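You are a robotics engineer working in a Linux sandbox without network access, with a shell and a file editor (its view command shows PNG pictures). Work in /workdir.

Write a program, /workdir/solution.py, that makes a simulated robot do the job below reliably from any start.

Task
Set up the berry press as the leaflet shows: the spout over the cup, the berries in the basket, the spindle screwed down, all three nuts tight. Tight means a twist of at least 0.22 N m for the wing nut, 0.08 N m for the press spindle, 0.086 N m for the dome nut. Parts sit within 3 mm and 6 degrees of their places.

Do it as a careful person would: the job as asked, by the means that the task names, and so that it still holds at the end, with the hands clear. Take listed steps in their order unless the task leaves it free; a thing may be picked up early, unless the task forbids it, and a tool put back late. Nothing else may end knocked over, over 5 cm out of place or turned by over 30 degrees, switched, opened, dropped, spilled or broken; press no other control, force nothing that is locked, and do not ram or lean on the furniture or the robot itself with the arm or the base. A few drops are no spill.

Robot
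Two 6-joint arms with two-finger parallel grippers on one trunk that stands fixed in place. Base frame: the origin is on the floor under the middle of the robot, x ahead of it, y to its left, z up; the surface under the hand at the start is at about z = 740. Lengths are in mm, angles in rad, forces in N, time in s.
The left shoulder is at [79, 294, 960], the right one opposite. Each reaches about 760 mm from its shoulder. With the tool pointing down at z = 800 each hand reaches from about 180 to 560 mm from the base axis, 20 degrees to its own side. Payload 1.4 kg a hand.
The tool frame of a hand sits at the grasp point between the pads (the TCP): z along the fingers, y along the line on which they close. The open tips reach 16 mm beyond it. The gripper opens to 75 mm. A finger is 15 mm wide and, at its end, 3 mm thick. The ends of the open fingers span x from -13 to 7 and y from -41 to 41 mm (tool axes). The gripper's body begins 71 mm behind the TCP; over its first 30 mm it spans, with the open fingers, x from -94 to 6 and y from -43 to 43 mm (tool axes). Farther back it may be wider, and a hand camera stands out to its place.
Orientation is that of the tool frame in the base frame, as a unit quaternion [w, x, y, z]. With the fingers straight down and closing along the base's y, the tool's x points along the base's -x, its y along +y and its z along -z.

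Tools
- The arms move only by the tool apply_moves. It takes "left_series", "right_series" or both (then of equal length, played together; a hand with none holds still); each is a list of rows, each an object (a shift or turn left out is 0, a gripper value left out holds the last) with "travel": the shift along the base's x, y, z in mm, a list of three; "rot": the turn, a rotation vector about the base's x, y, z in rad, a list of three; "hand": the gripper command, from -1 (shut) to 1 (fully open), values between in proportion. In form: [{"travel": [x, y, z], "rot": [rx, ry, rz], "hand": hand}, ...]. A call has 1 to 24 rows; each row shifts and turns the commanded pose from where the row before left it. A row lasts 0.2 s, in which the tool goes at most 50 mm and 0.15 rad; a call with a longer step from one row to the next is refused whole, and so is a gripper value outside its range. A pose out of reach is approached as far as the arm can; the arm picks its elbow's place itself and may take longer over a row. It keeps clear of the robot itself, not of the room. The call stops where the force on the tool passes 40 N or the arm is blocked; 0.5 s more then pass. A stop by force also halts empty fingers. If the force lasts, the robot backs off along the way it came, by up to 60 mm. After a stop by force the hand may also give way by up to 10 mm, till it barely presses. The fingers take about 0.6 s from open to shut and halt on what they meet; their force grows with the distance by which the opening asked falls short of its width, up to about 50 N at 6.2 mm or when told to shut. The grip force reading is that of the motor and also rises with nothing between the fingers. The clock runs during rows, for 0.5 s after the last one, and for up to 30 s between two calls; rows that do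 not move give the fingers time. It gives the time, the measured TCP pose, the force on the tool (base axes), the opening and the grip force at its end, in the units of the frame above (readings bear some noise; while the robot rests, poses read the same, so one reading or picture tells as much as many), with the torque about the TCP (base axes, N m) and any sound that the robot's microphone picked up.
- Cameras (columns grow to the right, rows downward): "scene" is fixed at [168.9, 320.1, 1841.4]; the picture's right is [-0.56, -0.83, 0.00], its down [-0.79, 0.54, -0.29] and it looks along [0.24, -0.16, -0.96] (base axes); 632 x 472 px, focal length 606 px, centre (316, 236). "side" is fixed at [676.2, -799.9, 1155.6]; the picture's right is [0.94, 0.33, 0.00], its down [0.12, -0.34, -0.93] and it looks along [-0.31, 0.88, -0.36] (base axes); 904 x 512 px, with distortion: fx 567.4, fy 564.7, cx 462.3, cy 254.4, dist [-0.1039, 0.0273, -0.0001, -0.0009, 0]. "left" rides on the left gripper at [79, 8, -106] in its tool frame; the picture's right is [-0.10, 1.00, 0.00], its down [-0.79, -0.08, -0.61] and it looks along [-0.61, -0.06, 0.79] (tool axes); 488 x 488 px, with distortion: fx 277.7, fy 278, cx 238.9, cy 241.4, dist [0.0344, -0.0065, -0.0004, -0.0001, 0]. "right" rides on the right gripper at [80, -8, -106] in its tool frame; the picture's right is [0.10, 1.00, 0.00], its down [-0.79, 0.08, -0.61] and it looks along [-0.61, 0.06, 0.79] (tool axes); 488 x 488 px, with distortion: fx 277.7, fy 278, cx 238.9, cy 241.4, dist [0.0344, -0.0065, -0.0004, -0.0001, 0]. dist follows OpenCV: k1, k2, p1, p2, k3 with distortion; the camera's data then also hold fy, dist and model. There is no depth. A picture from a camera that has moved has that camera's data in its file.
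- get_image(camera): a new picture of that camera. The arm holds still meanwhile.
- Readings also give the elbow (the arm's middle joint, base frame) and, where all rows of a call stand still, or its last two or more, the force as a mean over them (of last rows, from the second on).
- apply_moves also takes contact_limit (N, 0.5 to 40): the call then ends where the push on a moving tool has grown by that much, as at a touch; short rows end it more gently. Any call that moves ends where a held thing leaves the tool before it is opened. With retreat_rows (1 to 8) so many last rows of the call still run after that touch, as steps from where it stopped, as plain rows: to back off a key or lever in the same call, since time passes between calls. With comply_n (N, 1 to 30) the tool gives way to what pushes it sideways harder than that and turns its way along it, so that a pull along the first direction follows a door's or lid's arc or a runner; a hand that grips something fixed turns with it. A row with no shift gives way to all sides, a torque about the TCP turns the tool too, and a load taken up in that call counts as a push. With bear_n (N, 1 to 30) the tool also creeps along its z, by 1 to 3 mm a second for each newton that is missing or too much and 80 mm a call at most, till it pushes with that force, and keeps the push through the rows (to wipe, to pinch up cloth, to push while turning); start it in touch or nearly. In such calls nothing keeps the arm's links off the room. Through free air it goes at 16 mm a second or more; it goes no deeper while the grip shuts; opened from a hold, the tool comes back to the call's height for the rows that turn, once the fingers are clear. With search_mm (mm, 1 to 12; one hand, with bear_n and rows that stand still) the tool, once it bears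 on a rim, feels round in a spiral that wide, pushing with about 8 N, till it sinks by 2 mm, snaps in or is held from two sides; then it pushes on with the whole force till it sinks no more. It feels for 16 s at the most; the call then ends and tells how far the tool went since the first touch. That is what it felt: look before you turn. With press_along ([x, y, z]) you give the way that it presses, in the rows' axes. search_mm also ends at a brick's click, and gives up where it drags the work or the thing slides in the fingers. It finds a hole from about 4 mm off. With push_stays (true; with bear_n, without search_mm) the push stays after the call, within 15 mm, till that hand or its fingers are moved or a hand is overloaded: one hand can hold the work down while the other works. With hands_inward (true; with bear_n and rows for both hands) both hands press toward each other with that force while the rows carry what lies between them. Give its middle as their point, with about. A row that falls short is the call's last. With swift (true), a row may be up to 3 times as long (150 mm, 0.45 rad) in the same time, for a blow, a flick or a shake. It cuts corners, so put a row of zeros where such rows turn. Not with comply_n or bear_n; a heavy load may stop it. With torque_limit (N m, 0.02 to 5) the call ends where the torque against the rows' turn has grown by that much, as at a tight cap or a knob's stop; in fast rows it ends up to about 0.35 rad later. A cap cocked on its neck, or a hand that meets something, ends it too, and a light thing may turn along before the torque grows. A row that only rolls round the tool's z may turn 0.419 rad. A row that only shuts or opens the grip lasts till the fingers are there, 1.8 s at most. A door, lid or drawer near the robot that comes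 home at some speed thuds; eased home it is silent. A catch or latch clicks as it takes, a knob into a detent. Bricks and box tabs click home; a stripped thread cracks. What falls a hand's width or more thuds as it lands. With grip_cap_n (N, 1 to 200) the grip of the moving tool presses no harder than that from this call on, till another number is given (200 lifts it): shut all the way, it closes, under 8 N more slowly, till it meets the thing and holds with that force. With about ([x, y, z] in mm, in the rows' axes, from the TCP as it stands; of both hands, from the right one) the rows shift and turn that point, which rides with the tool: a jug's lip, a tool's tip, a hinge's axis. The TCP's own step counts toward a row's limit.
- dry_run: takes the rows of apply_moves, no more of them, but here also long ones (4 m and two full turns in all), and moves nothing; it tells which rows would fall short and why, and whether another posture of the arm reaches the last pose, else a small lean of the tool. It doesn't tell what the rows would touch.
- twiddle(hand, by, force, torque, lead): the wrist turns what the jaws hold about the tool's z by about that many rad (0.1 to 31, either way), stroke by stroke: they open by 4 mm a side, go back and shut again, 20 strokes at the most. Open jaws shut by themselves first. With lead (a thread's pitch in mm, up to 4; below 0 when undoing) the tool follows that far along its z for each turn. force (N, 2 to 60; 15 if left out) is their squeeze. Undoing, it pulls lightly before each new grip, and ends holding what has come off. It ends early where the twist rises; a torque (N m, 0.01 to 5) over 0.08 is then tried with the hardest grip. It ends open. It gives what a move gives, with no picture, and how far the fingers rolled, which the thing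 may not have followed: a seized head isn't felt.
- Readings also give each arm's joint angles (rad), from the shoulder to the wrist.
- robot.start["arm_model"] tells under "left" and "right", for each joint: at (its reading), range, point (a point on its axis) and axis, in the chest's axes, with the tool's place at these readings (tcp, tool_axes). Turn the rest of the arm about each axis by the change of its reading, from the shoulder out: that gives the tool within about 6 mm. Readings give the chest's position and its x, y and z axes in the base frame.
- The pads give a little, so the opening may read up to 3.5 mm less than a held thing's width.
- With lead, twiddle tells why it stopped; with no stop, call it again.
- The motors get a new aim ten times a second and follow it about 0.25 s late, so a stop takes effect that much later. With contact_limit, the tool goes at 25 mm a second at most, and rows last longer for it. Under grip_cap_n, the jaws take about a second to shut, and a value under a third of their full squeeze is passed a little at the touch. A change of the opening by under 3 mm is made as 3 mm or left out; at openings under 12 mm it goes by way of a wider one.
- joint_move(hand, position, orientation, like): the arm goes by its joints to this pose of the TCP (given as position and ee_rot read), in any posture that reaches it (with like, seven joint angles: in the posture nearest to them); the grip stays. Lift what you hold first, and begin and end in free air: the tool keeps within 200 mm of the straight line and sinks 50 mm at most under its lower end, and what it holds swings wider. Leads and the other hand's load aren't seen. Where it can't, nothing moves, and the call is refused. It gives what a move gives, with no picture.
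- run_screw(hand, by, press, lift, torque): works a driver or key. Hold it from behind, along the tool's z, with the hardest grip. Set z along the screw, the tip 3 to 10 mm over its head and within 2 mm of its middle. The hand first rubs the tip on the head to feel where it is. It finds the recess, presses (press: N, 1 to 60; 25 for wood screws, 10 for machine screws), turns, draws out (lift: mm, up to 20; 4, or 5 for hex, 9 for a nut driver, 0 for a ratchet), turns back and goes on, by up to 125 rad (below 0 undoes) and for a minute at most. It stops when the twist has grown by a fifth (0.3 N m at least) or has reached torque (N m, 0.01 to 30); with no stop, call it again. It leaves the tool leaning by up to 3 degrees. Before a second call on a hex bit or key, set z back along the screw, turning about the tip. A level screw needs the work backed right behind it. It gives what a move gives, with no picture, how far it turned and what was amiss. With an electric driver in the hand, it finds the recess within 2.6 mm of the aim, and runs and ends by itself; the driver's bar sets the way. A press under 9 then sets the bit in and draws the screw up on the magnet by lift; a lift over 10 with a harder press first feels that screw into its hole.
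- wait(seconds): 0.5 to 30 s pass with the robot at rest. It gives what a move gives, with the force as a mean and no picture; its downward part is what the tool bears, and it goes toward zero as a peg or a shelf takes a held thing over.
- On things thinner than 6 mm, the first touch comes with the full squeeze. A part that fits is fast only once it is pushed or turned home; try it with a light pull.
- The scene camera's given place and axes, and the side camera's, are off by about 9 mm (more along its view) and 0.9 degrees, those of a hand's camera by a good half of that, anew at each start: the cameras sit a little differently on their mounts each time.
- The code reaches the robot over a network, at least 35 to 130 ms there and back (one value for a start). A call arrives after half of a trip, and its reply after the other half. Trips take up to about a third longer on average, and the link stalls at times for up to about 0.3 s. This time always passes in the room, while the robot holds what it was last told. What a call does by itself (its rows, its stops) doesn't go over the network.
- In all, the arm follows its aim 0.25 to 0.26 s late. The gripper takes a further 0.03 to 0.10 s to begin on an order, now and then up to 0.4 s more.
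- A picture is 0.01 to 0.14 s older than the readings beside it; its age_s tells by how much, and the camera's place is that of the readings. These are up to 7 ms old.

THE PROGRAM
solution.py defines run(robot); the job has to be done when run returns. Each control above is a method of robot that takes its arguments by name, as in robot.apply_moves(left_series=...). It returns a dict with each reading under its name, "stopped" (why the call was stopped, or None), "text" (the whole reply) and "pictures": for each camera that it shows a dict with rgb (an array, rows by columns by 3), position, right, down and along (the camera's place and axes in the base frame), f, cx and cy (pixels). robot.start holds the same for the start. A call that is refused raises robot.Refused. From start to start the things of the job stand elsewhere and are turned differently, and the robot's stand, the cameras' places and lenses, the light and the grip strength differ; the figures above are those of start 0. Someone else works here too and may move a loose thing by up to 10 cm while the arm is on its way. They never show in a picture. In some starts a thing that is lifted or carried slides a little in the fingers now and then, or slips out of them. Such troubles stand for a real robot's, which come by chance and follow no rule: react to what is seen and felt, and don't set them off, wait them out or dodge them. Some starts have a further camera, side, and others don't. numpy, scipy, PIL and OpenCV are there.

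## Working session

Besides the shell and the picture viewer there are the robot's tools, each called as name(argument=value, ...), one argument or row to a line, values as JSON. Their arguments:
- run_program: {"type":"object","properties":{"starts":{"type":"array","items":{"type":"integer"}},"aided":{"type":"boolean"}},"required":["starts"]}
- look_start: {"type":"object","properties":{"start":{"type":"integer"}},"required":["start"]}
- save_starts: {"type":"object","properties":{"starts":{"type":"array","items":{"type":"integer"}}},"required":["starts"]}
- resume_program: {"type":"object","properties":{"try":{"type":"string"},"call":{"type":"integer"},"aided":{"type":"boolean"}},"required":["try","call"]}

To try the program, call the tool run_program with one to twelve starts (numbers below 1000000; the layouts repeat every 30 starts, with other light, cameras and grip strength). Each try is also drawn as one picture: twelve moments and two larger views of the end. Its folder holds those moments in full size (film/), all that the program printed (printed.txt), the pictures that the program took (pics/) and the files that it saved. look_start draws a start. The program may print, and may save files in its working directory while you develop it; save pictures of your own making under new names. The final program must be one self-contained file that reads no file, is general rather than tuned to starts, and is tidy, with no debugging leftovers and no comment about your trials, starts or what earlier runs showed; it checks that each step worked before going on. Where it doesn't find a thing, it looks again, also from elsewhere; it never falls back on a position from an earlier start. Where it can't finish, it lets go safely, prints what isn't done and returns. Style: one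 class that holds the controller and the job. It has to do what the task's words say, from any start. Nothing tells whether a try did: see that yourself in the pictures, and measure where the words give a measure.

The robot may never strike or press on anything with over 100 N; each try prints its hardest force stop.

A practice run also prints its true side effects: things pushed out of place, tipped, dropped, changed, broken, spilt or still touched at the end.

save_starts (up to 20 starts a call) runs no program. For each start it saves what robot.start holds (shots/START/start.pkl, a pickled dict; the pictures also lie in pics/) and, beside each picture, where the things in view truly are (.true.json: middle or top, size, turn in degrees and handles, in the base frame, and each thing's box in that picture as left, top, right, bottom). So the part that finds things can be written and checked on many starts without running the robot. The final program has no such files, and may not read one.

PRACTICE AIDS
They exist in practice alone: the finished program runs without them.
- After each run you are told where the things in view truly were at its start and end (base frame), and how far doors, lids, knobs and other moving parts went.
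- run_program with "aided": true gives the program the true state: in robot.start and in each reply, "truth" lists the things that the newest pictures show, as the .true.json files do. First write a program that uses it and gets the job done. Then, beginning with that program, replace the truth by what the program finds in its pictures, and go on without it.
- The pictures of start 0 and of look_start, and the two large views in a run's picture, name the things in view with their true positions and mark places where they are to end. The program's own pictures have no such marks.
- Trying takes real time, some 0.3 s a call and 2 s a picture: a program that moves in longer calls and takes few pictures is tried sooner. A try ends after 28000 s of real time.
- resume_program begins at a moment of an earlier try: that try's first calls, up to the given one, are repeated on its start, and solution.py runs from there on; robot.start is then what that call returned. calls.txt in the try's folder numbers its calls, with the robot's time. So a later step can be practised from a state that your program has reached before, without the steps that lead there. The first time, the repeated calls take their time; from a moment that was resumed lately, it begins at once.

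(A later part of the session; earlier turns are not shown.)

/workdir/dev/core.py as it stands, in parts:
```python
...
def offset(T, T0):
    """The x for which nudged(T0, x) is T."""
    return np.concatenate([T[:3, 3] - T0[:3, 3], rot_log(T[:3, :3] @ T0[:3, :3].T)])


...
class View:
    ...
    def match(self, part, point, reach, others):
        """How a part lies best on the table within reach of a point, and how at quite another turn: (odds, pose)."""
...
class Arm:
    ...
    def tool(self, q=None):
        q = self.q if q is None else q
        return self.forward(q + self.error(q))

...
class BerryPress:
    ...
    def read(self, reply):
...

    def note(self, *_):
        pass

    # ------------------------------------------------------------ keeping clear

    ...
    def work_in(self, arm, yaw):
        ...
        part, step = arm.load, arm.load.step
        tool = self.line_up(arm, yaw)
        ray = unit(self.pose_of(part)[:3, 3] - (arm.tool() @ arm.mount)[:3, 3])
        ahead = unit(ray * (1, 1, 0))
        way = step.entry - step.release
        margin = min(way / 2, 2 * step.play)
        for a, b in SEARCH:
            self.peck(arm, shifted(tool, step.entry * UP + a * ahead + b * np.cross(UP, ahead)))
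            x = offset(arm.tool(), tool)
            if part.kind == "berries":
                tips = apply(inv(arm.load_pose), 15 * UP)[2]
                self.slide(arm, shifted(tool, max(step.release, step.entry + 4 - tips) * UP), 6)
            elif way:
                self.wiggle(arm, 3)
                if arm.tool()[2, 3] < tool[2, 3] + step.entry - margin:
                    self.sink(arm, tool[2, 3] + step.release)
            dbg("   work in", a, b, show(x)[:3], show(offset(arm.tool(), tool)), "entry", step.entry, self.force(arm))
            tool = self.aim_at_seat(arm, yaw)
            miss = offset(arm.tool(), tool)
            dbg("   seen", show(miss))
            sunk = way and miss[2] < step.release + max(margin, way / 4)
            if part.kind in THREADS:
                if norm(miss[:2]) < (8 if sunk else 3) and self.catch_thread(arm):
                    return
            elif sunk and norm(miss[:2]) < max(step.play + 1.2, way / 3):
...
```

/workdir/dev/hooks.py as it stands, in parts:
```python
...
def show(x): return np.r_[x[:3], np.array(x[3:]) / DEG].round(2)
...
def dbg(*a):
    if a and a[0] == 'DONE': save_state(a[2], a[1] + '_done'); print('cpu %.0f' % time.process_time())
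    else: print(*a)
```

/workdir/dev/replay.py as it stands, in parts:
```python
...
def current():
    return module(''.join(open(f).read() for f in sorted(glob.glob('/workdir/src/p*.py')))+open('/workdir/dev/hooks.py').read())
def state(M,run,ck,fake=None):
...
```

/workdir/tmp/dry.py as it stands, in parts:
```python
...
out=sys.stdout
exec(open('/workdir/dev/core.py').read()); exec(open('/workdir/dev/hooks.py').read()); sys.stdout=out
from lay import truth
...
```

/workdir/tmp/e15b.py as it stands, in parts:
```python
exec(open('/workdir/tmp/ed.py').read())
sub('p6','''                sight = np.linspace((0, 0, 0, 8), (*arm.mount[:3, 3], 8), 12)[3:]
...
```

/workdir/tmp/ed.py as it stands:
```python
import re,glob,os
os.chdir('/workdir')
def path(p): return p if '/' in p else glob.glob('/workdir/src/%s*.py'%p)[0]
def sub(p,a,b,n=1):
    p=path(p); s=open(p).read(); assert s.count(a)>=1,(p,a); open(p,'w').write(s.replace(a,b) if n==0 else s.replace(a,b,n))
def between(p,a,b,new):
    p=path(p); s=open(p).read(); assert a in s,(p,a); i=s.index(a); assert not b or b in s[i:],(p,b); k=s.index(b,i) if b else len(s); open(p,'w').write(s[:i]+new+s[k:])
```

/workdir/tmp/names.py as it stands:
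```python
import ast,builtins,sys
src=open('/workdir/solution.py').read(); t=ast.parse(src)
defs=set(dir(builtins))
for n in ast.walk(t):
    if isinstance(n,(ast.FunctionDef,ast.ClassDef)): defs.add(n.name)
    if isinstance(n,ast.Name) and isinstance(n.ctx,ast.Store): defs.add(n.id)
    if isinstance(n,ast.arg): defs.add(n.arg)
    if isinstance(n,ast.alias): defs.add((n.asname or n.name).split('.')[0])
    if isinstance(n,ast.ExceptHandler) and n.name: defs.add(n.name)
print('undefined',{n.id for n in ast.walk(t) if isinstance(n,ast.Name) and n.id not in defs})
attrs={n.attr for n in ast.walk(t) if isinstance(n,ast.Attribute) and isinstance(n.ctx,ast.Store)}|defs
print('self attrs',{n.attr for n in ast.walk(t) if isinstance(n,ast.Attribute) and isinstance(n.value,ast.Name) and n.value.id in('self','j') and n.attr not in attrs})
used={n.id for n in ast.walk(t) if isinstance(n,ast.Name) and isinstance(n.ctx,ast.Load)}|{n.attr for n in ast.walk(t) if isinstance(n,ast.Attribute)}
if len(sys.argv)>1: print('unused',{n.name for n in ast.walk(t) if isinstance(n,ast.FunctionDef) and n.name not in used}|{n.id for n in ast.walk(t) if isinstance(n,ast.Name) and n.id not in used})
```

```bash
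cd /workdir && cat src/p2_models.py; cat tmp/ps_a.txt tmp/ps_b.txt
```

```text
# ---------------------------------------------------------------- the parts and the fingers
# Each part has its origin at the middle of its underside. The frame's origin lies under the
# press axis, with the posts along x and the cup toward -y.

POST_X, POST_TOP, SHOULDER, PLATTER, RING_Y = 80.0, 180.6, 152.7, 52.3, -92.8
BASE_PLATE = [(-104.5, 59.7), (-104.5, -60), (-40, -127.5), (40, -127.5), (104.5, -60), (104.5, 59.7)]


def yoke_solids(z):
    return [prism(box(-93.7, 93.7, -11.9, 11.9), z, z + 15.5, (0.7, 1, 0.5), step=2.5, trim=1),
            Lathe([(11.9, 15.5, 0.6), (11.9, 20.2, 1), (7.4, 20.2, 1), (7.4, 15.5, 0)], pose(p=z * UP), step=1.5),
            *[Lathe([(4.7, 15.6, 1.5)], pose(p=(x, 0, z))) for x in (-POST_X, POST_X)]]


SOLIDS = {
    "frame": [
        prism(BASE_PLATE, 3.5, 12, (0.3, 1, 0), step=4, trim=12),
        Lathe([(22.6, 15.5, 0.5), (22.6, 12, 0.3)], pose(p=(0, RING_Y, 0)), 0, 3),
        Lathe([(25, 12, 0), (25, 45.4, 0), (56.7, 45.4, 0.5), (56.7, PLATTER, 1), (0, PLATTER, 0)], outline=0),
        *[Lathe([(11, 12, 0), (11, 20.6, 0.5), (6.9, 25.4, 0.3), (6.9, SHOULDER, 1), (3.9, SHOULDER, 0.3),
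                 (3.9, POST_TOP, 1), (0, POST_TOP, 0)], pose(p=(x, 0, 0)), step=2.5) for x in (-POST_X, POST_X)]],
    "cup": [Lathe([(0, 0, 0), (20.45, 0, 0.5), (24, 31.6, 0.5), (24.3, 33.1, -1), (23.9, 34.15, -1), (22.8, 34.6, -1),
                   (21.75, 34.15, -1), (21.3, 33.1, -1), (21.3, 31.6, 0), (17.2, 3, 0.3), (0, 3, 0)])],
    "pan": [
        Lathe([(0, 0, 0), (49.3, 0, 0.5), (50, 20, 1), (46.9, 20, 1), (46.9, 4.2, 0.5), (3.7, 4.2, 0.5),
               (3.7, 11, 1), (0, 11, 0)], step=2.5),
        prism(box(-9, 9, -82, -50), 1.3, 3.8, (0.5, 0.3, 0)),
        *[prism(box(x, x + 3, -82, -50), 3.8, 13, (0, 1, 0.5)) for x in (-9, 6)]],
    "disc": [Lathe([(5.3, 0, 0.3), (26.5, 0, 0.6), (26.5, 9.2, 1), (5.3, 9.2, 1.5), (5.3, 0, 0)])],
    "basket": [Lathe([(27.1, 0, 0.3), (30, 0, 0.6), (30, 67, 1), (27.1, 67, 1), (27.1, 0, 0)])],
    "berries": [Lathe([(0, 0, 0), (19.3, 0, -1), (23, 4.1, -1), (24.1, 12.4, -1), (24.4, 25.6, -1), (22.3, 36.3, -1),
                       (13.7, 41, -1), (0, 41.5, 0)])],
    "plate": [Lathe([(0, 0, 0), (26.5, 0, 0.5), (26.5, 9, 1), (10, 9.9, 0.6), (10, 32, 1), (0, 32, 0)])],
    "yoke": yoke_solids(0),
    "wing": [
        Lathe([(0, 0, 0), (9, 0, 0.7), (9.2, 10.3, 1), (4.4, 10.3, 1), (4.4, 2, 0), (0, 2, 0)], step=1.5),
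        *[prism([(8 * s, 2.4), (18.2 * s, 7.6), (20.6 * s, 18.8), (13.5 * s, 21.3), (8.3 * s, 11)], -2, 2,
                (1, 1, 1), pose(rot_x(PI / 2)), 1.5) for s in (-1, 1)]],
    "spindle": [Lathe([(0, 0, 0), (5.3, 0, 1), (6.8, 1.5, 0), (6.8, 44.2, 0.3), (13.1, 44.2, 1), (13.1, 56.1, 1),
                       (3.8, 56.1, 0.3), (3.8, 74, 1), (0, 74, 0)], step=1.5)],
    "handle": [
        Lathe([(4.4, 0, 0.5), (13.9, 0, 1), (13.9, 10, 0.6), (4.4, 10, 1), (4.4, 0, 0)], step=1.5),
        *[Lathe([(3.8, 13, 0), (3.85, 27.1, 0), (5.1, 30.1, 0), (5.1, 36.6, 0), (2.7, 38.5, 0.7), (0, 39, 0)],
                pose(rot_z(k * PI / 2) @ rot_y(PI / 2), (0, 0, 5.2)), step=1.5) for k in range(4)]],
    "dome": [Lathe([(0, 0, 0), (9.5, 0, 1), (9.5, 7.9, 0.5), (9.05, 8.9, 0), (9.05, 12, 0.3), (6.9, 16, 0.3),
                    (4.6, 19.1, 0.3), (0, 19.1, 0)], step=1.2)],
    "leaflet": [prism([(-96, 0), (97, 0), (60, 265), (50, 265)], -210, 210, (1, 1, 1), pose(rot_z(PI / 2) @ rot_x(PI / 2)), 12)],
    "holder": [Lathe([(0, 0, 0), (28, 0, 0.6), (28, 25.8, 1), (7.8, 25.8, 1), (7.8, 4, 0.2), (0, 4, 0)])],
}

# How much brighter, redder and bluer than the table each kind of thing is on the whole, as logarithms.
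STEEL, BRASS = (0, -0.12, 0.22), (-0.43, 0.135, -0.4)
TINTS = {"frame": (-0.66, 0.52, 0.16), "cup": (-0.1, -0.12, 0.25), "pan": STEEL, "disc": (-0.14, 0.07, -0.11),
         "basket": (-0.17, -0.03, 0.08), "berries": (-0.52, 0.43, 0.38), "plate": STEEL, "yoke": (-0.79, 0.56, 0.05),
         "wing": BRASS, "spindle": (-0.12, -0.06, 0.14), "handle": (-0.77, -0.04, 0.14), "dome": BRASS,
         "leaflet": (0.22, -0.04, 0.24), "holder": (-0.9, 0.25, 0.08)}

# The share of a kind's edges that has to show for a match to be more likely right than wrong.
SHARES = {"frame": 0.25, "cup": 0.32, "pan": 0.3, "disc": 0.35, "basket": 0.36, "berries": 0.33, "plate": 0.37, "yoke": 0.27,
          "wing": 0.3, "spindle": 0.29, "handle": 0.28, "dome": 0.38, "leaflet": 0.17, "holder": 0.28}

# The order in which the kinds are sought in a picture: the plainest first, and together those that may be mixed up.
ROUNDS = [["frame"], ["leaflet"], ["yoke", "holder", "handle", "berries", "pan"], ["cup", "plate", "disc", "wing", "dome"],
          ["basket", "spindle"]]

# Sections of a finger in the tool frame: z and thickness at its front, x, y and z of its back edge.
FINGER = [(15, 2.95, 5.1, 0.06, 15), (8, 4.27, -3.5, 0.04, 14.42), (-2, 6.0, -10.56, 0.15, 7.37),
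          (-12, 7.85, -16.35, 0.19, 1.09), (-28, 14.51, -24.57, 0.78, -7.79),
          (-44, 21.21, -32.81, 1.35, -16.75), (-56, 26.01, -40.34, 1.82, -25.32)]
ROBOT = Hull(STAND * list(product((-1, 1), repeat=3)))
RAIL = Hull([(x, y, z) for x in (-94, 9) for y in (-110, 110) for z in (-100, -55)])


def finger_solids(gap, pad=0.0):
    """Both fingers at this opening; with pad, widened by that much to mask what lies near them."""
    solids = []
    for s in (-1, 1):
        cuts = [np.array([(7.09, s * (gap / 2 + thick + pad), z + pad), (xb, s * (gap / 2 + yb - pad), zb + pad),
                          (7.09, s * (gap / 2 + 0.39 - 0.06 * z - pad), z + pad)]) for z, thick, xb, yb, zb in FINGER]
        if pad:
            cuts.append(cuts[-1] + [(0, 0, -2), (-30, 0, -32), (0, 0, -2)])
            solids += [Hull(np.vstack(cuts[:4])), Hull(np.vstack(cuts[3:]))]
            continue
        for a, b in zip(cuts, cuts[1:]):
            lines = [line(p, q, w, 1.5) for p, q, w in zip(a, b, (1, 1, 0.3))]
            solids.append(Hull(np.vstack([a, b]), lines + [line(a[0], a[2], 3, 1.5)] * (a is cuts[0])))
    return solids


def pinch(point, heading, tilt, depth):
    """The tool's pose that has the middle of the pads at point, and the tips depth below it."""
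    R = aim(0, tilt)
    ahead, _, height = R @ np.transpose([(7.1, 0, -20), (7.1, 0, 15.3), (-3.5, 0, 14.4), (-11, 0, 7), (-11, 0, -20)])
    tip = height.argmin()
    level = height[tip] + depth
    middle = np.mean([np.interp(level, height[tip::way], ahead[tip::way]) for way in (1, -1)])
    return pose(rot_z(heading), point) @ pose(R, (-middle, 0, -level))


class Grip:
    """A way to pinch a part as it lies on the table.

    The pads go to one of the points, at one of the headings and tilts (in degrees), and the tips reach
    depth below it; grounded tips then rest on something. The hand comes in open by width + spare.
    """

    def __init__(self, points, headings, depth, width, spare=22, squeeze=200, grounded=True, risk=0,
                 tilts=(-25, -12, 0, 15, 25, 35, 42, 48, 52)):
        self.width, self.spare, self.squeeze, self.grounded, self.risk = width, spare, squeeze, grounded, risk
        self.height, self.open = points[0][2], min(width + spare, 75)
        self.pinches = np.array([pinch(point, np.arctan2(point[1], point[0]) * (width == 3) + heading * DEG, tilt * DEG, depth)
                                 for point in points for heading in headings for tilt in tilts])
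        self.grasps = self.strains = None

    def fits(self, gap):
        """Whether the fingers, shut to this opening, have the part between them."""
        return max(self.width - 5, 0.8) < gap < self.width + 4


FAR = dict(grounded=False, tilts=(25, 40, 48, 53, 57, 59, 61))
RIM = [48.5 * rot_z(a * DEG)[:, 0] + 14 * UP for a in range(-45, 226, 15)]
COLLAR = 12.5

# For each part: how many turns leave it alike, its weight, the grip that sets it in its place,
# and shallow or askew grips that only serve to bring it nearer.
HANDLING = {
    "cup": (24, 0.5, Grip([(0, 0, 22)], [0], 13, 44, 20, 25, False)),
    "pan": (1, 2.1, Grip(RIM, [-90, 90], 7.5, 3, grounded=False)),
    "disc": (24, 0.2, Grip([(0, 0, 5.5)], [0], 5.5, 53, 20)),
    "basket": (24, 1.5, Grip([(0, 0, 50)], [0], 13, 60, 15, 25, False)),
    "fallen basket": (24, 1.5, Grip([(10, 0, 30)], [0, 180], 12, 60, 15, 25, False, tilts=(-45, -38, -15, 0, 15, 30, 40, 46, 52))),
    "berries": (24, 0.4, Grip([(0, 0, 29)], [0], 6, 47, 24, 5, False)),
    "plate": (24, 0.7, Grip([(0, 0, 21)], [0], 11.5, 20, 18), Grip([(0, 0, 27)], [0], 7, 20, **FAR)),
    "yoke": (2, 4.6, Grip([(x, 0, 9) for x in (0, -30, 30, -60, 60, -84, 84)], [0], 9, 24),
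             Grip([(0, 0, 18.5)], range(45, 136, 9), 3, 24, 14, tilts=FAR["tilts"])),
    "wing": (2, 0.2, Grip([(0, 0, 5.5)], [0], 5.5, 18.4), Grip([(0, 0, 5.5)], [-36, -18, 18, 36], 5.5, 18.4, 26),
             *[Grip([(-16.5 - x, 0, 16)], range(-30, 31, 10), 4, 4, risk=0.6 * x, **FAR) for x in (0, 3, 5.5)]),
    "spindle": (24, 1.0, Grip([(COLLAR, 0, 12)], [0, 180], 12, 26, tilts=(-36, -25, -12, 0, 15, 30, 42, 48, 52)),
                Grip([(COLLAR, 0, 12)], [-22, 22, 158, 202], 12, 26, 28),
                Grip([(COLLAR - 1.3, 0, 23)], [*range(-120, -59, 10), *range(60, 121, 10)], 3, 12, **FAR)),
    "handle": (4, 0.5, Grip([(0, 0, 5.5)], [45], 5.5, 27.8, 18)),
    "dome": (24, 0.2, Grip([(0, 0, 6)], [0], 6, 19)),
}

# The leaflet's steps: the part that each one sits on and its place from there, the heights above
# that place at which it enters and at which it is let go, and how far it may lie aside.
Step = namedtuple("Step", "on place entry release play")
STEPS = {
    "cup": Step(None, (0, RING_Y, 12), 3.5, 0, 1.5),
    "pan": Step(None, (0, 0, PLATTER), 6.3, 0, 1.5),
    "disc": Step("pan", (0, 0, 4), 6.8, 0, 1.5),
    "basket": Step("disc", (0, 0, 0), 9.2, 0, 1.5),
    "berries": Step("basket", (0, 0, 9.2), 58, 40, 5),
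    "plate": Step("basket", (0, 0, 50.5), 16.5, 0, 1.5),
    "yoke": Step(None, (0, 0, SHOULDER), POST_TOP - SHOULDER, 0, 1.5),
    "wing 1": Step(None, (-POST_X, 0, SHOULDER + 15.5), 12.4, 7.8, 1.5),
    "wing 2": Step(None, (POST_X, 0, SHOULDER + 15.5), 12.4, 7.8, 1.5),
    "spindle": Step(None, (0, 0, SHOULDER - 12), 32.2, 24.3, 1.5),
    "handle": Step("spindle", (0, 0, 56.1), 17.9, 0, 1.5),
    "dome": Step("spindle", (0, 0, 66.9), 7.1, 7.1, 1.5),
}
STACK = ("pan", "disc", "basket", "plate")

# A thread's pitch, the twist that makes it tight, the height on the part at which the fingers
# turn it, and the opening at which they go round it.
Thread = namedtuple("Thread", "pitch tight grip open")
THREADS = {"wing": Thread(1.25, 0.22, 7, 50), "spindle": Thread(6.0, 0.08, 48, 40), "dome": Thread(1.25, 0.086, 6, 33)}

# The poses of parts that lie on their sides, and how many turns on the table then leave them alike.
RESTS = {"spindle": (pose(rot_y(81.6 * DEG), (-37, 0, 6.5)), 1), "fallen basket": (pose(rot_y(PI / 2), (-33.5, 0, 30)), 2)}


class Part:
    """A thing on the table. It lies at spot (x, y, yaw), sits at seat in the frame, or is in a hand."""

    def __init__(self, name, slot):
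        self.name, self.kind, self.slot = name, name.split()[0], slot
        self.solids, self.tint = SOLIDS[self.kind], np.array(TINTS[self.kind])
        self.step, self.enough = STEPS.get(name), {"frame": 0.42, "cup": 0.42, "berries": 0.27, "spindle": 0.25}.get(name, 0.33)
        self.spot = self.seat = self.origin = None
        self.trust, self.caught = 0.0, False
        self.points = np.vstack([solid.edges(eye)[:, :3] for solid in self.solids for eye in 900 * np.eye(3)])
        self.cloud = self.points[::len(self.points) // 90 + 1]
        self.size, self.centre = norm(self.points, axis=1).max(), self.points.mean(0)
        self.lie(self.kind)

    def lie(self, posture):
        """Sets how the part lies on the table, and the grips that go with that."""
        self.posture = posture
        self.turns, self.weight, *self.grips = HANDLING.get(posture, (24 if posture == "holder" else 1, 0))
        self.grip = self.grips[0] if self.grips else None
        self.rest, self.yaws = RESTS.get(posture, (pose(), self.turns))
        self.top = apply(self.rest, self.points)[:, 2].max()
        self.radius = norm(apply(self.rest, self.points)[:, :2], axis=1).max()
        self.alike = np.array([pose(rot_z(2 * PI * k / self.turns)) for k in range(self.turns)])
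        for grip in self.grips:
            grip.grasps = self.alike[:None if grip is self.grip else self.yaws] @ (inv(self.rest) @ grip.pinches)[:, None]
            grip.strains = (self.weight * np.cross(grip.pinches[:, :3, 3], grip.pinches[:, :3, 1])[:, 2] / 170) ** 2 + grip.risk

    def footprint(self, T):
        """Evenly spaced points round the outline that the part has from above at the pose T."""
        corners = cv2.convexHull(apply(T, self.points)[:, :2].astype(np.float32))[:, 0] @ (1, 1j)
        corners = np.append(corners, corners[0])
        marks = np.append(0, np.cumsum(np.abs(np.diff(corners))))
        return planar(np.interp(np.linspace(0, marks[-1], int(marks[-1] / 25) + 9)[1:], marks, corners))

    def spot_at(self, T):
        """The spot of the part at the pose T, turned as little from its known spot as its symmetry allows."""
        T, known = T @ inv(self.rest), 0 if self.spot is None else self.spot[2]
        return np.array([*T[:2, 3], known + wrap(yaw_of(T) - known, 2 * PI / self.yaws) * (self.yaws < 24)])

    def lift(self, grip):
        """How far above its hold the hand hovers on the table."""
        return max(45.0, self.top - grip.height + 35)
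```

```bash
cd /workdir && grep -n "dbg(\|note(" src/*.py | wc -l && cat src/p6_plan.py src/p9_drag.py; cat tmp/ps_a.txt tmp/ps_b.txt
```

```text
43

    # ------------------------------------------------------------ keeping clear

    def clearance(self, balls, but=(), extra=()):
        """How far each ball (x, y, z, r) is from the table, the things on it and the walls that may border it."""
        points, radii = balls[:, :3], balls[:, 3]
        beyond = np.abs(points) - STAND
        stand = norm(np.maximum(beyond, 0), axis=1) + np.minimum(beyond.max(1), 0) - 12
        x, y, z = apply(inv(self.table), points).T
        gaps = np.minimum(np.min([z, stand, TABLE_HALF[0] - x, TABLE_HALF[1] - y, TABLE_HALF[1] + 110 + y], 0) - radii, 60)
        for part, T in [(part, self.pose_of(part)) for part in self.standing(but)] + list(extra):
            near = norm(points - T[:3, 3], axis=1) - radii < part.size + 40
            if near.any():
                local = apply(inv(T), points[near])
                distances = np.min([solid.distance(local) for solid in part.solids], 0) - 10 * (part.kind == "leaflet")
                gaps[near] = np.minimum(gaps[near], distances - radii[near])
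        return gaps

    def room(self, arm, path, gap, but=(), load=True):
        """For each reading of a path, how far the arm, its hand and its load are from anything."""
        hand = hand_balls(gap)
        if arm.load and load:
            cloud = apply(arm.load_pose, arm.load.cloud)
            hand = np.vstack([hand, np.column_stack([cloud, np.ones(len(cloud))])])
        balls = []
        for q in path:
            T, links = arm.chain(q + arm.error(q))
            balls.append(np.vstack([moved_balls(T, hand), links]))
        return self.clearance(np.vstack(balls), but).reshape(len(path), -1).min(1)

    @staticmethod
    def raised(arm, T, z, slack=0.15):
        """Readings with the tool at height z above T, leant out or drawn back as far as it takes to keep this slack."""
        T = shifted(T, (z - T[2, 3]) * UP)
        outward, aside, _ = rot_z(arm.bearing(T[:3, 3])).T
        choices = sorted(((lean, back) for lean in range(0, 50, 3) for back in range(0, 200, 15)),
                         key=lambda c: 3 * c[0] + c[1])
        poses = np.array([shifted(turned(T, T[:3, 3], -aside * lean * DEG), -back * outward) for lean, back in choices])
        return arm.solve(poses[np.argmax(np.minimum(arm.slack(poses), slack))])

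    @staticmethod
    def room_wanted(room, way):
        """The room that a path should have after this much way from an end at which it has this room."""
        return np.minimum(18, min(room, 0.7 * room) - 1 + 0.2 * way)

    def way_up(self, arm, T, gap):
        """The drift to the side, for each mm of height, with which the hand best gets clear of the pose T."""
        heights, options = np.arange(0, 141, 10), []
        for drift in [0, *(0.45 * rot_z(k * PI / 4)[:, 0] for k in range(8))]:
            path = [arm.solve(T), *(self.raised(arm, shifted(T, h * drift), T[2, 3] + h) for h in heights[1:])]
            room = self.room(arm, path, gap)
            options.append(((room - self.room_wanted(room[0], heights))[1:].min(), drift))
            if options[0][0] > 0:
                break
        return max(options, key=lambda option: option[0])[1]

    def route(self, arm, goal, gap):
        """Corner readings of a way to the pose goal (up, across and down again), and whether it is a narrow one."""
        start = arm.tool()
        hang = 16 if arm.load is None else max(16, *(start[2, 3] - apply(start @ arm.load_pose, arm.load.cloud)[:, 2]))
        low, top = TABLE + 85 + hang, max(start[2, 3], goal[2, 3])
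        near = norm(offset(goal, start)[:3]) < 70
        heights = [*np.arange(max(low, top), max(top + 90, TABLE + 250 + hang), 20), *np.arange(low - 15, top, -15)]
        ends, best = [(T, self.way_up(arm, T, gap)) for T in (start, goal)], (-15, None)
        for z in [0] * bool(near) + heights:
            up, down = ([self.raised(arm, shifted(T, min(h - T[2, 3], 140) * drift), h) for h in np.arange(z, T[2, 3] + 8, -30)]
                        for T, drift in ends)
            corners = np.array([arm.q, *up[::-1], *down, arm.solve(goal)])
            path, way = self.resample(arm, corners, 10, 0.1)
            room = self.room(arm, path, gap)
            spare = (room - np.minimum(self.room_wanted(room[0], way), self.room_wanted(room[-1], way[-1] - way))).min()
            if spare >= 0:
                return corners, False
            best = max(best, (spare, corners), key=lambda item: item[0])
        if best[1] is None:
            raise Trouble("no clear way for the %s arm" % arm.name)
        return best[1], True

    @staticmethod
    def resample(arm, corners, mm, rad, ease=False):
        """Readings along the corners, at most so far apart, and the way in mm to each."""
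        points = np.array([arm.forward(q)[:3, 3] for q in corners])
        turns = np.abs(np.diff(corners, axis=0)) * (2.2, 2.2, 2, 1.3, 1.3, 1)
        marks = np.append(0, np.cumsum(np.maximum(norm(np.diff(points, axis=0), axis=1) / mm, turns.max(1) / rad) + 1e-6))
        n = int(marks[-1]) + 1
        ticks = np.arange(n + 1.0)
        if ease:
            ticks = np.unique(np.clip([0.35, *np.arange(1, n - 0.9), n - 0.9, n - 0.4, n - 0.12, n], 0.35, n))
        ticks *= marks[-1] / n
        return np.stack([np.interp(ticks, marks, joint) for joint in corners.T], 1), ticks * mm

    def travel(self, arm, goal, gap=None):
        """Takes the tool to the pose goal on a clear way, and sets the opening once it is under way."""
        for _ in range(3):
            if self.reply[arm.name + "_joint angles"][3] < JOINT_LOW[2]:
                dbg("   UNLOCK", self.reply[arm.name + "_joint angles"])
                arm.command = arm.forward(self.raised(arm, arm.tool(), arm.tool()[2, 3] + 50))
                self.resync(arm)
            corners, narrow = self.route(arm, goal, max(gap or 0, arm.gap))
            slowly = narrow or straightness(corners).max() > 0.17
            path = list(self.resample(arm, corners, *((18, 0.15) if slowly else (42, 0.3)), ease=True)[0])
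            gaps = [gap if q is path[-1] or norm(offset(arm.tool(q), arm.tool())[:3]) > 50 else None for q in path]
            stopped = self.send(arm, self.commands(arm, path), gaps, swift=True)
            if stopped and stopped != SHORT:
                reached = norm(np.array(path) - arm.q, axis=1).argmin()
                self.resync(arm)
                self.send(arm, self.commands(arm, path[max(reached - 2, 0):reached][::-1]))
                raise Trouble("the %s arm was stopped: %s" % (arm.name, stopped))
            there = norm(offset(arm.tool(), goal) * (1, 1, 1, 200, 200, 200)) < 22
            if not there:
                dbg("   fell short", show(offset(arm.tool(), goal)), arm.q)
                arm.command = arm.forward(arm.q)
            if arm.calls > 5 or not there:
                self.resync(arm)
            if there:
                return
        raise Trouble("the %s arm fell short" % arm.name)

    def home(self, arm):
        """Where a hand waits: high, drawn in, and as far to its side as the walls allow."""
        for heading in np.arange(50, 0, -12) * DEG * arm.side:
            T = pose(aim(heading, 5 * DEG), arm.base + rot_z(heading) @ (215, 0, 35))
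            if self.room(arm, [arm.solve(T)], 75).min() > 35:
                break
        return T

    def park(self, arm):
        if norm(offset(arm.tool(), self.home(arm))[:3]) > 30:
            self.travel(arm, self.home(arm))

    def make_way(self, arm):
        """Parks the other arm."""
        self.park(self.right if arm is self.left else self.left)

    # ------------------------------------------------------------ choosing holds

    @staticmethod
    def hold_costs(arm, grip, poses, rise):
        """The cost of each hold (grasp, turn) on a part at these poses; infinite where it is out of reach."""
        tools = np.asarray(poses)[..., None, None, :, :] @ grip.grasps
        both = np.array([tools, shifted(tools, rise * UP)])
        slack, q = arm.slack(both).min(0), arm.solve(both)
        lowest = (tools[..., 2, :3] @ BODY[:, :3].T + tools[..., 2, 3:] - BODY[:, 3]).min(-1)
        lean = np.arctan2(-tools[..., 2, 0], -tools[..., 2, 2])
        able = (slack > 0.03) & (np.abs(tools[..., 2, 1]) < 0.15) & (lowest > TABLE + 1.5) & (np.abs(lean) < 72 * DEG)
        cost = ((lean / DEG - 8) / 30) ** 2 + (np.maximum(lean / DEG - 59, 0) / 2.5) ** 2
        cost += 0.15 / np.maximum(slack, 0.03) + 0.1 * q[0, ..., 5] ** 2 + 100 * straightness(q).max(0) ** 2
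        return np.where(able, cost + grip.strains[:, None] + arm.wariness(tools), np.inf)

    def clear_hold(self, arm, part, T, grasps, costs, rise, gap):
        """The cheapest of the grasps that touches nothing else, as (cost, tool pose), or None."""
        best = None
        for turn in np.argsort(costs):
            if not np.isfinite(costs[turn]) or best and costs[turn] > best[0]:
                break
            tool = T @ grasps[turn]
            balls = np.vstack([moved_balls(tool, hand_balls(gap)), arm.chain(arm.inverse(tool))[1]])
            balls = np.vstack([balls + (0, 0, z, 0) for z in np.linspace(0, rise, int(rise / 25) + 2)])
            high = balls[:, 2] - balls[:, 3] > tool[2, 3] - 4
            gaps = self.clearance(balls, [part])
            if gaps.min() > -1.5 and gaps[high].min() > 3:
                sight = np.linspace((0, 0, 0, 6), (*arm.mount[:3, 3], 6), 16)[3:]
                blind = self.clearance(moved_balls(shifted(tool, (rise - 15) * UP), sight), [part]).min() < 0
                option = costs[turn] + 12 / min(gaps[high].min(), 24) + 2.5 * blind, tool
                best = option if best is None or option[0] < best[0] else best
        return best

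    def clear_holds(self, arm, part, grip, poses, rise, gap, turn=0):
        """For each grasp its least cost at any of the poses, and the (part's pose, tool's pose) of that.

        The arm has to be able to give the part this turn, too.
        """
        costs = self.hold_costs(arm, grip, poses, rise)
        if turn:
            costs = np.maximum(costs, self.hold_costs(arm, grip, poses @ pose(rot_z(turn)), rise))
        least, holds = np.full(len(grip.grasps), np.inf), {}
        for k, grasps in enumerate(grip.grasps):
            for i in np.argsort(costs[:, k].min(1)):
                if costs[i, k].min() < least[k]:
                    option = self.clear_hold(arm, part, poses[i], grasps, costs[i, k], rise, gap)
                    if option and option[0] < least[k]:
                        least[k], holds[k] = option[0], (poses[i], option[1])
        return least, holds

    def take_cost(self, part):
        """The least cost at which any hand gets at a part as it lies; infinite if none does."""
        return min((self.clear_holds(arm, part, grip, [self.pose_of(part)], part.lift(grip), grip.open)[0].min()
                    for grip in part.grips for arm in self.arms), default=np.inf)

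    def free_spots(self, part, keep_out=()):
        """Poses at which a part may be put down on the table, and a cost for each."""
        grid = np.array([(x, y) for x in range(200, 640, 30) for y in range(-480, 481, 30)], float)
        taken = [other.footprint(self.pose_of(other)) for other in self.standing([part])] + list(keep_out)
        here, poses, costs = self.pose_of(part)[:2, 3], [], []
        for yaw in np.arange(0, 2 * PI / part.yaws - 1e-6, 30 * DEG):
            rim = part.footprint(pose(rot_z(yaw)) @ part.rest)
            points = grid[:, None] + np.vstack([rim, rim.mean(0)])
            free = np.min([outside(outline, points).min(1) for outline in taken], 0)
            for i in np.flatnonzero((free > 18) & (outside(self.area, points).max(1) < -5)):
                poses.append(flat(*grid[i], yaw) @ part.rest)
                costs.append(60 / min(free[i], 70) + norm(grid[i] - here) / 400)
        some = np.argsort(costs)[::len(costs) * part.grip.grasps[..., 0, 0].size // 150000 + 1]
        return np.array(poses)[some], np.array(costs)[some]

    def plan_relay(self, part, grip, takes, ends, spots, spot_costs):
        """The cheapest way to an end over spots on the table, for a part that is first taken with this grip.

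        takes and ends are costs for each arm and grasp. A hold is checked for room once it's on the cheapest way.
        Returns the cost, the first hold as (arm, spot, grasp) and its tool pose, or None.
        """
        turns = {each: np.array([self.hold_costs(arm, each, spots, part.lift(each)) for arm in self.arms])
                 for each in {grip, part.grip}}
        costs, tools = {each: turns[each].min(3) for each in turns}, {}
        for count in range(1500):
            onward = ends
            for _ in range(3):
                rest = (costs[part.grip] + onward[:, None]).min((0, 2)) + spot_costs + RELAY_COST
                onward = np.minimum(ends, (costs[part.grip] + rest[:, None]).min(1))
            totals = takes[:, None] + costs[grip] + rest[:, None]
            if not np.isfinite(totals.min()):
                break
            i, spot, k = first = np.unravel_index(totals.argmin(), totals.shape)
            way = [(grip, *first)]
            for _ in range(3):
                i, k = np.unravel_index((costs[part.grip][:, spot] + onward).argmin(), onward.shape)
                way.append((part.grip, i, spot, k))
                if onward[i, k] == ends[i, k]:
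                    break
                spot = (costs[part.grip][i, :, k] + rest).argmin()
                way.append((part.grip, i, spot, k))
            if tools.keys() >= set(way):
                dbg("   relay", count, len(way), totals.min())
                return totals.min(), first, tools[way[0]]
            for each, i, spot, k in set(way) - tools.keys():
                cost, tools[each, i, spot, k] = self.clear_hold(self.arms[i], part, spots[spot], each.grasps[k], turns[each][i, spot, k],
                                                                part.lift(each), each.open) or (np.inf, None)
                costs[each][i, spot, k] = max(costs[each][i, spot, k], cost - 1.5)
        dbg("   no relay", count)
        return None

    def plan_carry(self, part, ends, keep_out=()):
        """The first leg of the cheapest way to an end, by way of the table where need be.

        ends gives for each arm the cost and the hold of each grasp at the end of the way.
        """
        here, legs, spots = self.pose_of(part), [], None
        for grip in part.grips:
            takes = {arm: self.clear_holds(arm, part, grip, [here], part.lift(grip), grip.open) for arm in self.arms}
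            take_costs, end_costs = (np.array([holds[arm][0] for arm in self.arms]) for holds in (takes, ends))
            if grip is part.grip:
                legs += [Leg(takes[arm][0][k] + ends[arm][0][k], arm, grip, inv(here) @ takes[arm][1][k][1], *ends[arm][1][k], True)
                         for arm in self.arms for k in takes[arm][1] if k in ends[arm][1]]
                if any(leg.cost < RELAY_COST for leg in legs):
                    break
                spots = self.free_spots(part, keep_out)
            relay = self.plan_relay(part, grip, take_costs + 2 * (grip is not part.grip), end_costs, *spots)
            if relay:
                cost, (i, spot, k), tool = relay
                legs.append(Leg(cost, self.arms[i], grip, inv(here) @ takes[self.arms[i]][1][k][1], spots[0][spot], tool, False))
            if legs and grip is part.grip and take_costs.min() < AWKWARD:
                break
        if not legs:
            raise Trouble("no hand can carry the " + part.name)
        return min(legs, key=lambda leg: leg.cost)

    # ------------------------------------------------------------ moving the frame

    @staticmethod
    def beam_points(spots):
        """The posts and the press axis of a frame at each of these spots, as complex numbers."""
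        return (spots[..., :2] @ (1, 1j))[..., None] + np.exp(1j * spots[..., 2:]) * (-POST_X, 0, POST_X)

    def overreach(self, spots):
        """How far a frame at each of these spots stands beyond where the hands can screw on it."""
        distances = np.min([np.abs(self.beam_points(spots) - complex(*arm.base[:2])) for arm in self.arms], 0)
        return (distances - (437, 475, 437)).max(-1)

    def crowding(self, part, spots):
        """How much too near a frame at each of these spots stands to a part, or to the nearer arm's way there."""
        here = complex(*part.spot[:2])
        base = min((complex(*arm.base[:2]) for arm in self.arms), key=lambda base: abs(here - base))
        points = (self.beam_points(spots) - here) * abs(base - here) / (base - here)
        aside = np.abs(points - np.clip(points.real, 0, max(abs(base - here) - 330, 0)))
        return np.maximum(135 - np.abs(points), 75 - aside).max(-1)

    @staticmethod
    def towed(spot, post, heading, length):
        """The spots of a frame whose post at this x is drawn so far this way: it follows like a trailer."""
        hitch = np.array([post, 15.0])
        bend = wrap(spot[2] + np.arctan2(hitch[1], hitch[0]) - heading)
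        yaw = spot[2] - bend + 2 * np.arctan(np.tan(bend / 2) * np.exp(-length / 170))
        x = spot[0] + post * (np.cos(spot[2]) - np.cos(yaw)) + length * np.cos(heading)
        y = spot[1] + post * (np.sin(spot[2]) - np.sin(yaw)) + length * np.sin(heading)
        return np.where(np.abs(bend)[..., None] < 115 * DEG, np.stack([x, y, yaw], -1), np.nan)

    @staticmethod
    def post_hold(arm, point):
        return pinch(np.array([point[0], point[1], TABLE + 108]), arm.bearing(point), 40 * DEG, 9)

    def plan_pulls(self, measure):
        """The cheapest series of pulls that makes a measure of the frame's spot negative, and the parts in its way."""
        loose = [part for part in self.standing([self.frame]) if part.seat is None]
        outlines = [part.footprint(self.pose_of(part)) for part in loose]
        rims, firsts = np.vstack(outlines) @ (1, 1j), np.cumsum([0, *map(len, outlines[:-1])])
        efforts = np.array([self.take_cost(part) for part in loose])
        prices = np.clip(efforts - 3, 3, 1e3)
        plate, feet = np.array(BASE_PLATE), np.array([80, -80, 40j, -55j])
        headings, lengths = np.meshgrid(np.arange(0, 2 * PI, 12 * DEG), np.arange(0, 261, 20.0), indexing="ij")
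        beam, best = [(0.0, self.frame.spot, np.zeros(len(loose), bool), [])], (np.inf,)
        for _ in range(3):
            options = []
            for (cost, spot, cleared, pulls), post in product(beam, (-POST_X, POST_X)):
                spots = self.towed(spot, post, headings, lengths)
                middle, turn = spots[..., :2] @ (1, 1j), np.exp(1j * spots[..., 2])
                gaps = np.minimum.reduceat(outside(plate, planar((rims - middle[..., None]) * turn[..., None].conj())), firsts, -1)
                struck = cleared | np.logical_or.accumulate(gaps < np.minimum(gaps[:, :1] - 2, 8 + lengths[..., None] / 10), 1)
                brink = outside(self.area, planar(middle[..., None] + turn[..., None] * feet)).max(-1)
                rear = (middle[..., None] + turn[..., None] * (plate @ (1, 1j))).real.min(-1) - STAND[0]
                able = (brink < np.maximum(brink[:, :1], -2)) & (rear > np.minimum(rear[:, :1] - 1, 45))
                able[:, 0] = True
                shortfall = measure(spots)
                costs = cost + 1.5 + lengths / 80 + (struck & ~cleared) @ prices
                for arm in self.arms:
                    way = np.abs(middle + turn * post - complex(*arm.base[:2]))
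                    within = np.logical_and.accumulate(able & (way > 260) & (way < 615), 1) & (lengths > 30)
                    hopes = np.where(within, costs + np.maximum(shortfall + 25, 0) / 12, np.inf)
                    for i, k in enumerate(hopes.argmin(1)):
                        pull = Pull(arm, post, headings[i, k], lengths[i, k], spots[i, :k + 1])
                        options.append((hopes[i, k], shortfall[i, k], costs[i, k], spots[i, k], struck[i, k], pulls + [pull]))
            beam = []
            for hope, shortfall, *state in sorted(options, key=lambda option: option[0]):
                if hope > 500 or len(beam) == 25:
                    break
                if self.can_pull(state[3][-1]):
                    beam.append(state)
                    if shortfall < -8 and hope < best[0]:
                        best = hope, state[3], [part for part, hit in zip(loose, state[2]) if hit]
        if len(best) == 1:
            return [], []
        spot, self.frame.spot = self.frame.spot, best[1][-1].spots[-1]
        blocked = [part for part, effort in zip(loose, efforts) if self.take_cost(part) > max(effort + 1, AWKWARD)]
        self.frame.spot = spot
        return best[1], best[2] + blocked

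    def can_pull(self, pull):
        """Whether the hand and the arm have room at both ends of a pull, and for the commands that run ahead of it."""
        for spot in pull.spots[[0, -1]]:
            frame = flat(*spot)
            tool = self.post_hold(pull.arm, apply(frame, (pull.post, 0, 0)))
            seated = [part for part in self.standing() if part.seat is not None]
            extra = [(self.frame, frame)] + [(part, frame @ part.seat) for part in seated]
            balls = np.vstack([moved_balls(tool, hand_balls(40)), pull.arm.chain(pull.arm.solve(tool))[1]])
            if pull.arm.slack(tool) < 0.05 or self.clearance(balls, [self.frame, *seated], extra).min() < 4:
                return False
        return (ROBOT.distance(balls[:, :3] + 70 * rot_z(pull.heading)[:, 0]) > balls[:, 3]).all()

    def draw(self, pull):
        """Takes the frame by a post, eases its weight and draws it along."""
        arm, way, length = pull.arm, rot_z(pull.heading)[:, 0], min(pull.length, 140)
        self.visit_press(arm, shifted(self.post_hold(arm, apply(self.pose_of(self.frame), (pull.post, 0, 0))), 50 * UP), 44)
        post = apply(self.look_at_press(arm)[1], (pull.post, 0, 0))
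        start = self.post_hold(arm, post)
        self.land(arm, start, self.straight(arm, arm.tool(), shifted(start, 14 * UP), 15), 4)
        self.fingers(arm, 0)
        force, done, stopped = 10 * UP, 0.0, None
        while not stopped and 9 < arm.gap < 18 and done < length - 6 and norm(force[:2]) < 24:
            goal = self.post_hold(arm, post + min(done + 15, length + 4) * way)
            stopped = self.lean_on(arm, arm.solve(goal), force)
            miss = offset(goal, arm.tool())[:3] * (1, 1, 0)
            force = force + 0.12 * miss + 0.18 * (miss @ way) * way
            done = offset(self.post_hold(arm, post + done * way), arm.tool())[:3] @ -way + done
            dbg("   draw %.0f" % done, force, miss, self.force(arm))
        for _ in range(2):
            self.lean_on(arm, arm.q, 0)
        self.fingers(arm, 44)
        self.frame.spot = self.towed(self.frame.spot, pull.post, pull.heading, done)
        self.unsettle(self.frame, 12, 0.15)
        self.rise(arm, 50)
        self.look_at_press(arm)
        if done < 15:
            raise Trouble("the frame does not follow")

    def lean_on(self, arm, q, force):
        """Eases the commands over to those that hold the readings q with this force. Returns why it stopped, if it did."""
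        return self.send(arm, np.linspace(arm.inverse(arm.command), q + arm.push(q, force), 4)[1:])

    def move_frame(self, measure):
        """Draws the frame till a measure of its spot is negative, if there is a way; what lies in that is set aside."""
        for _ in range(16):
            pulls, in_way = self.plan_pulls(measure) if measure(self.frame.spot) > 0 else ([], [])
            if not pulls:
                return
            dbg("PULLS", self.frame.spot, [(p.arm.name, p.post, round(p.heading / DEG), p.length) for p in pulls], [p.name for p in in_way])
            if in_way:
                rim = self.frame.footprint(pose()) * 1.3 @ (1, 1j)
                self.set_aside(in_way[0], [planar(pull.spots[:, :2] @ [[1], [1j]] + np.exp(1j * pull.spots[:, 2:]) * rim).reshape(-1, 2)
                                           for pull in pulls])
            else:
                self.draw(pulls[0])
        raise Trouble("the frame does not get where it is needed")
```

```bash
cd /workdir && cat > dev/build.py <<'EOF'
import glob,sys,re
src=''.join(open(f).read() for f in sorted(glob.glob('/workdir/src/p*.py')))
open('/workdir/dev/core.py','w').write(src)
def clean(src):
    src=src.replace('\n    def note(self, *_):\n        pass\n','')
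    src=''.join(l for l in src.splitlines(True) if not re.match(r'\s*(dbg\(|self\.note\()',l))
    compile(src,'solution.py','exec'); assert 'dbg' not in src and 'note(' not in src
    return src
if len(sys.argv)>1 and sys.argv[1]=='final':
    open(sys.argv[2] if len(sys.argv)>2 else '/workdir/solution.py','w').write(clean(src))
elif len(sys.argv)>1:
    open('/workdir/solution.py','w').write(src+'\n'+open('/workdir/dev/hooks.py').read()+'\n'+open(sys.argv[1]).read())
EOF
exec 2>&1; python3 - <<'EOF'
exec(open('/workdir/tmp/ed.py').read())
sub('p7','''            x = offset(arm.tool(), tool)
            if part.kind == "berries":''','''            dbg("   pecked", show(offset(arm.tool(), tool))[:3])
            if part.kind == "berries":''')
sub('p7','''dbg("   work in", a, b, show(x)[:3], show(''','''dbg("   work in", a, b, show(''')
sub('p6','for count in range(1500):','for _ in range(1500):')
sub('p6','''                dbg("   relay", count, len(way), totals.min())''','''                dbg("   relay", len(way), totals.min())''')
sub('p6','''        dbg("   no relay", count)''','''        dbg("   no relay")''')
sub('p2','''STACK = ("pan", "disc", "basket", "plate")''','''
# The parts that sit loosely one in another round the press axis.
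STACK = ("pan", "disc", "basket", "plate")''')
EOF
python3 dev/build.py final tmp/final.py && wc -l tmp/final.py && python3 tmp/names.py unused; python3 -m pyflakes tmp/final.py; head -30 tmp/final.py; cat tmp/ps_a.txt tmp/ps_b.txt
```

```text
2372 tmp/final.py
undefined set()
self attrs set()
unused {'true_of', '__init__', 'load_state', '__getattr__', 'persistent_id', '_', 'persistent_load'}
python3.13: No module named pyflakes
"""Sets up the berry press as its leaflet shows.

Every part is found by fitting its known edges to the pictures. The same fits calibrate the
hand cameras and the arms' joint readings, and steer each part onto its seat. The frame is
drawn within reach first, and parts that no hand can take straight to it are handed on by
way of the table. Lengths are in mm, angles in rad; poses are 4 x 4 matrices.
"""
from collections import namedtuple
from copy import copy
from functools import partial
from itertools import product

import cv2
import numpy as np
from numpy.linalg import inv, norm
from scipy.spatial import ConvexHull

PI = np.pi
DEG = PI / 180
UP = np.array([0.0, 0.0, 1.0])
DOWN = np.diag([-1.0, 1.0, -1.0])
TABLE = 740.0
TABLE_HALF = np.array([320.0, 600.0])
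STAND = np.array([169.0, 438.0, 854.0])
WOOD = (0.235, -0.41)


# ---------------------------------------------------------------- poses

def rot_x(a):
0 21s cup:l-0 @-0 pan:l-0 @-0 disc:l15 @15 basket:l15 @15 berries:l15 @15 plate:l15 @15 PULL140 yoke:r15 > yoke:l15 @15 wing 1:l15 @15 Sl220 wing 2:r48 @48 Sl210 spindle:r15 > spindle:r-25 @57 Sl220 handle:l15 @15 dome:r52 @52 Sl210
15 20s cup:l15 @15 pan:l15 @15 disc:l25 @25 basket:l15 @15 berries:l25 @25 plate:r15 @15 PULL100 yoke:r59L > yoke:l15 @15 wing 1:l42 @42 Sl220 wing 2:l15 @15 Sl220 spindle:r-25 @57 Sl220 handle:r35 @35 dome:r35 @35 Sl220
```

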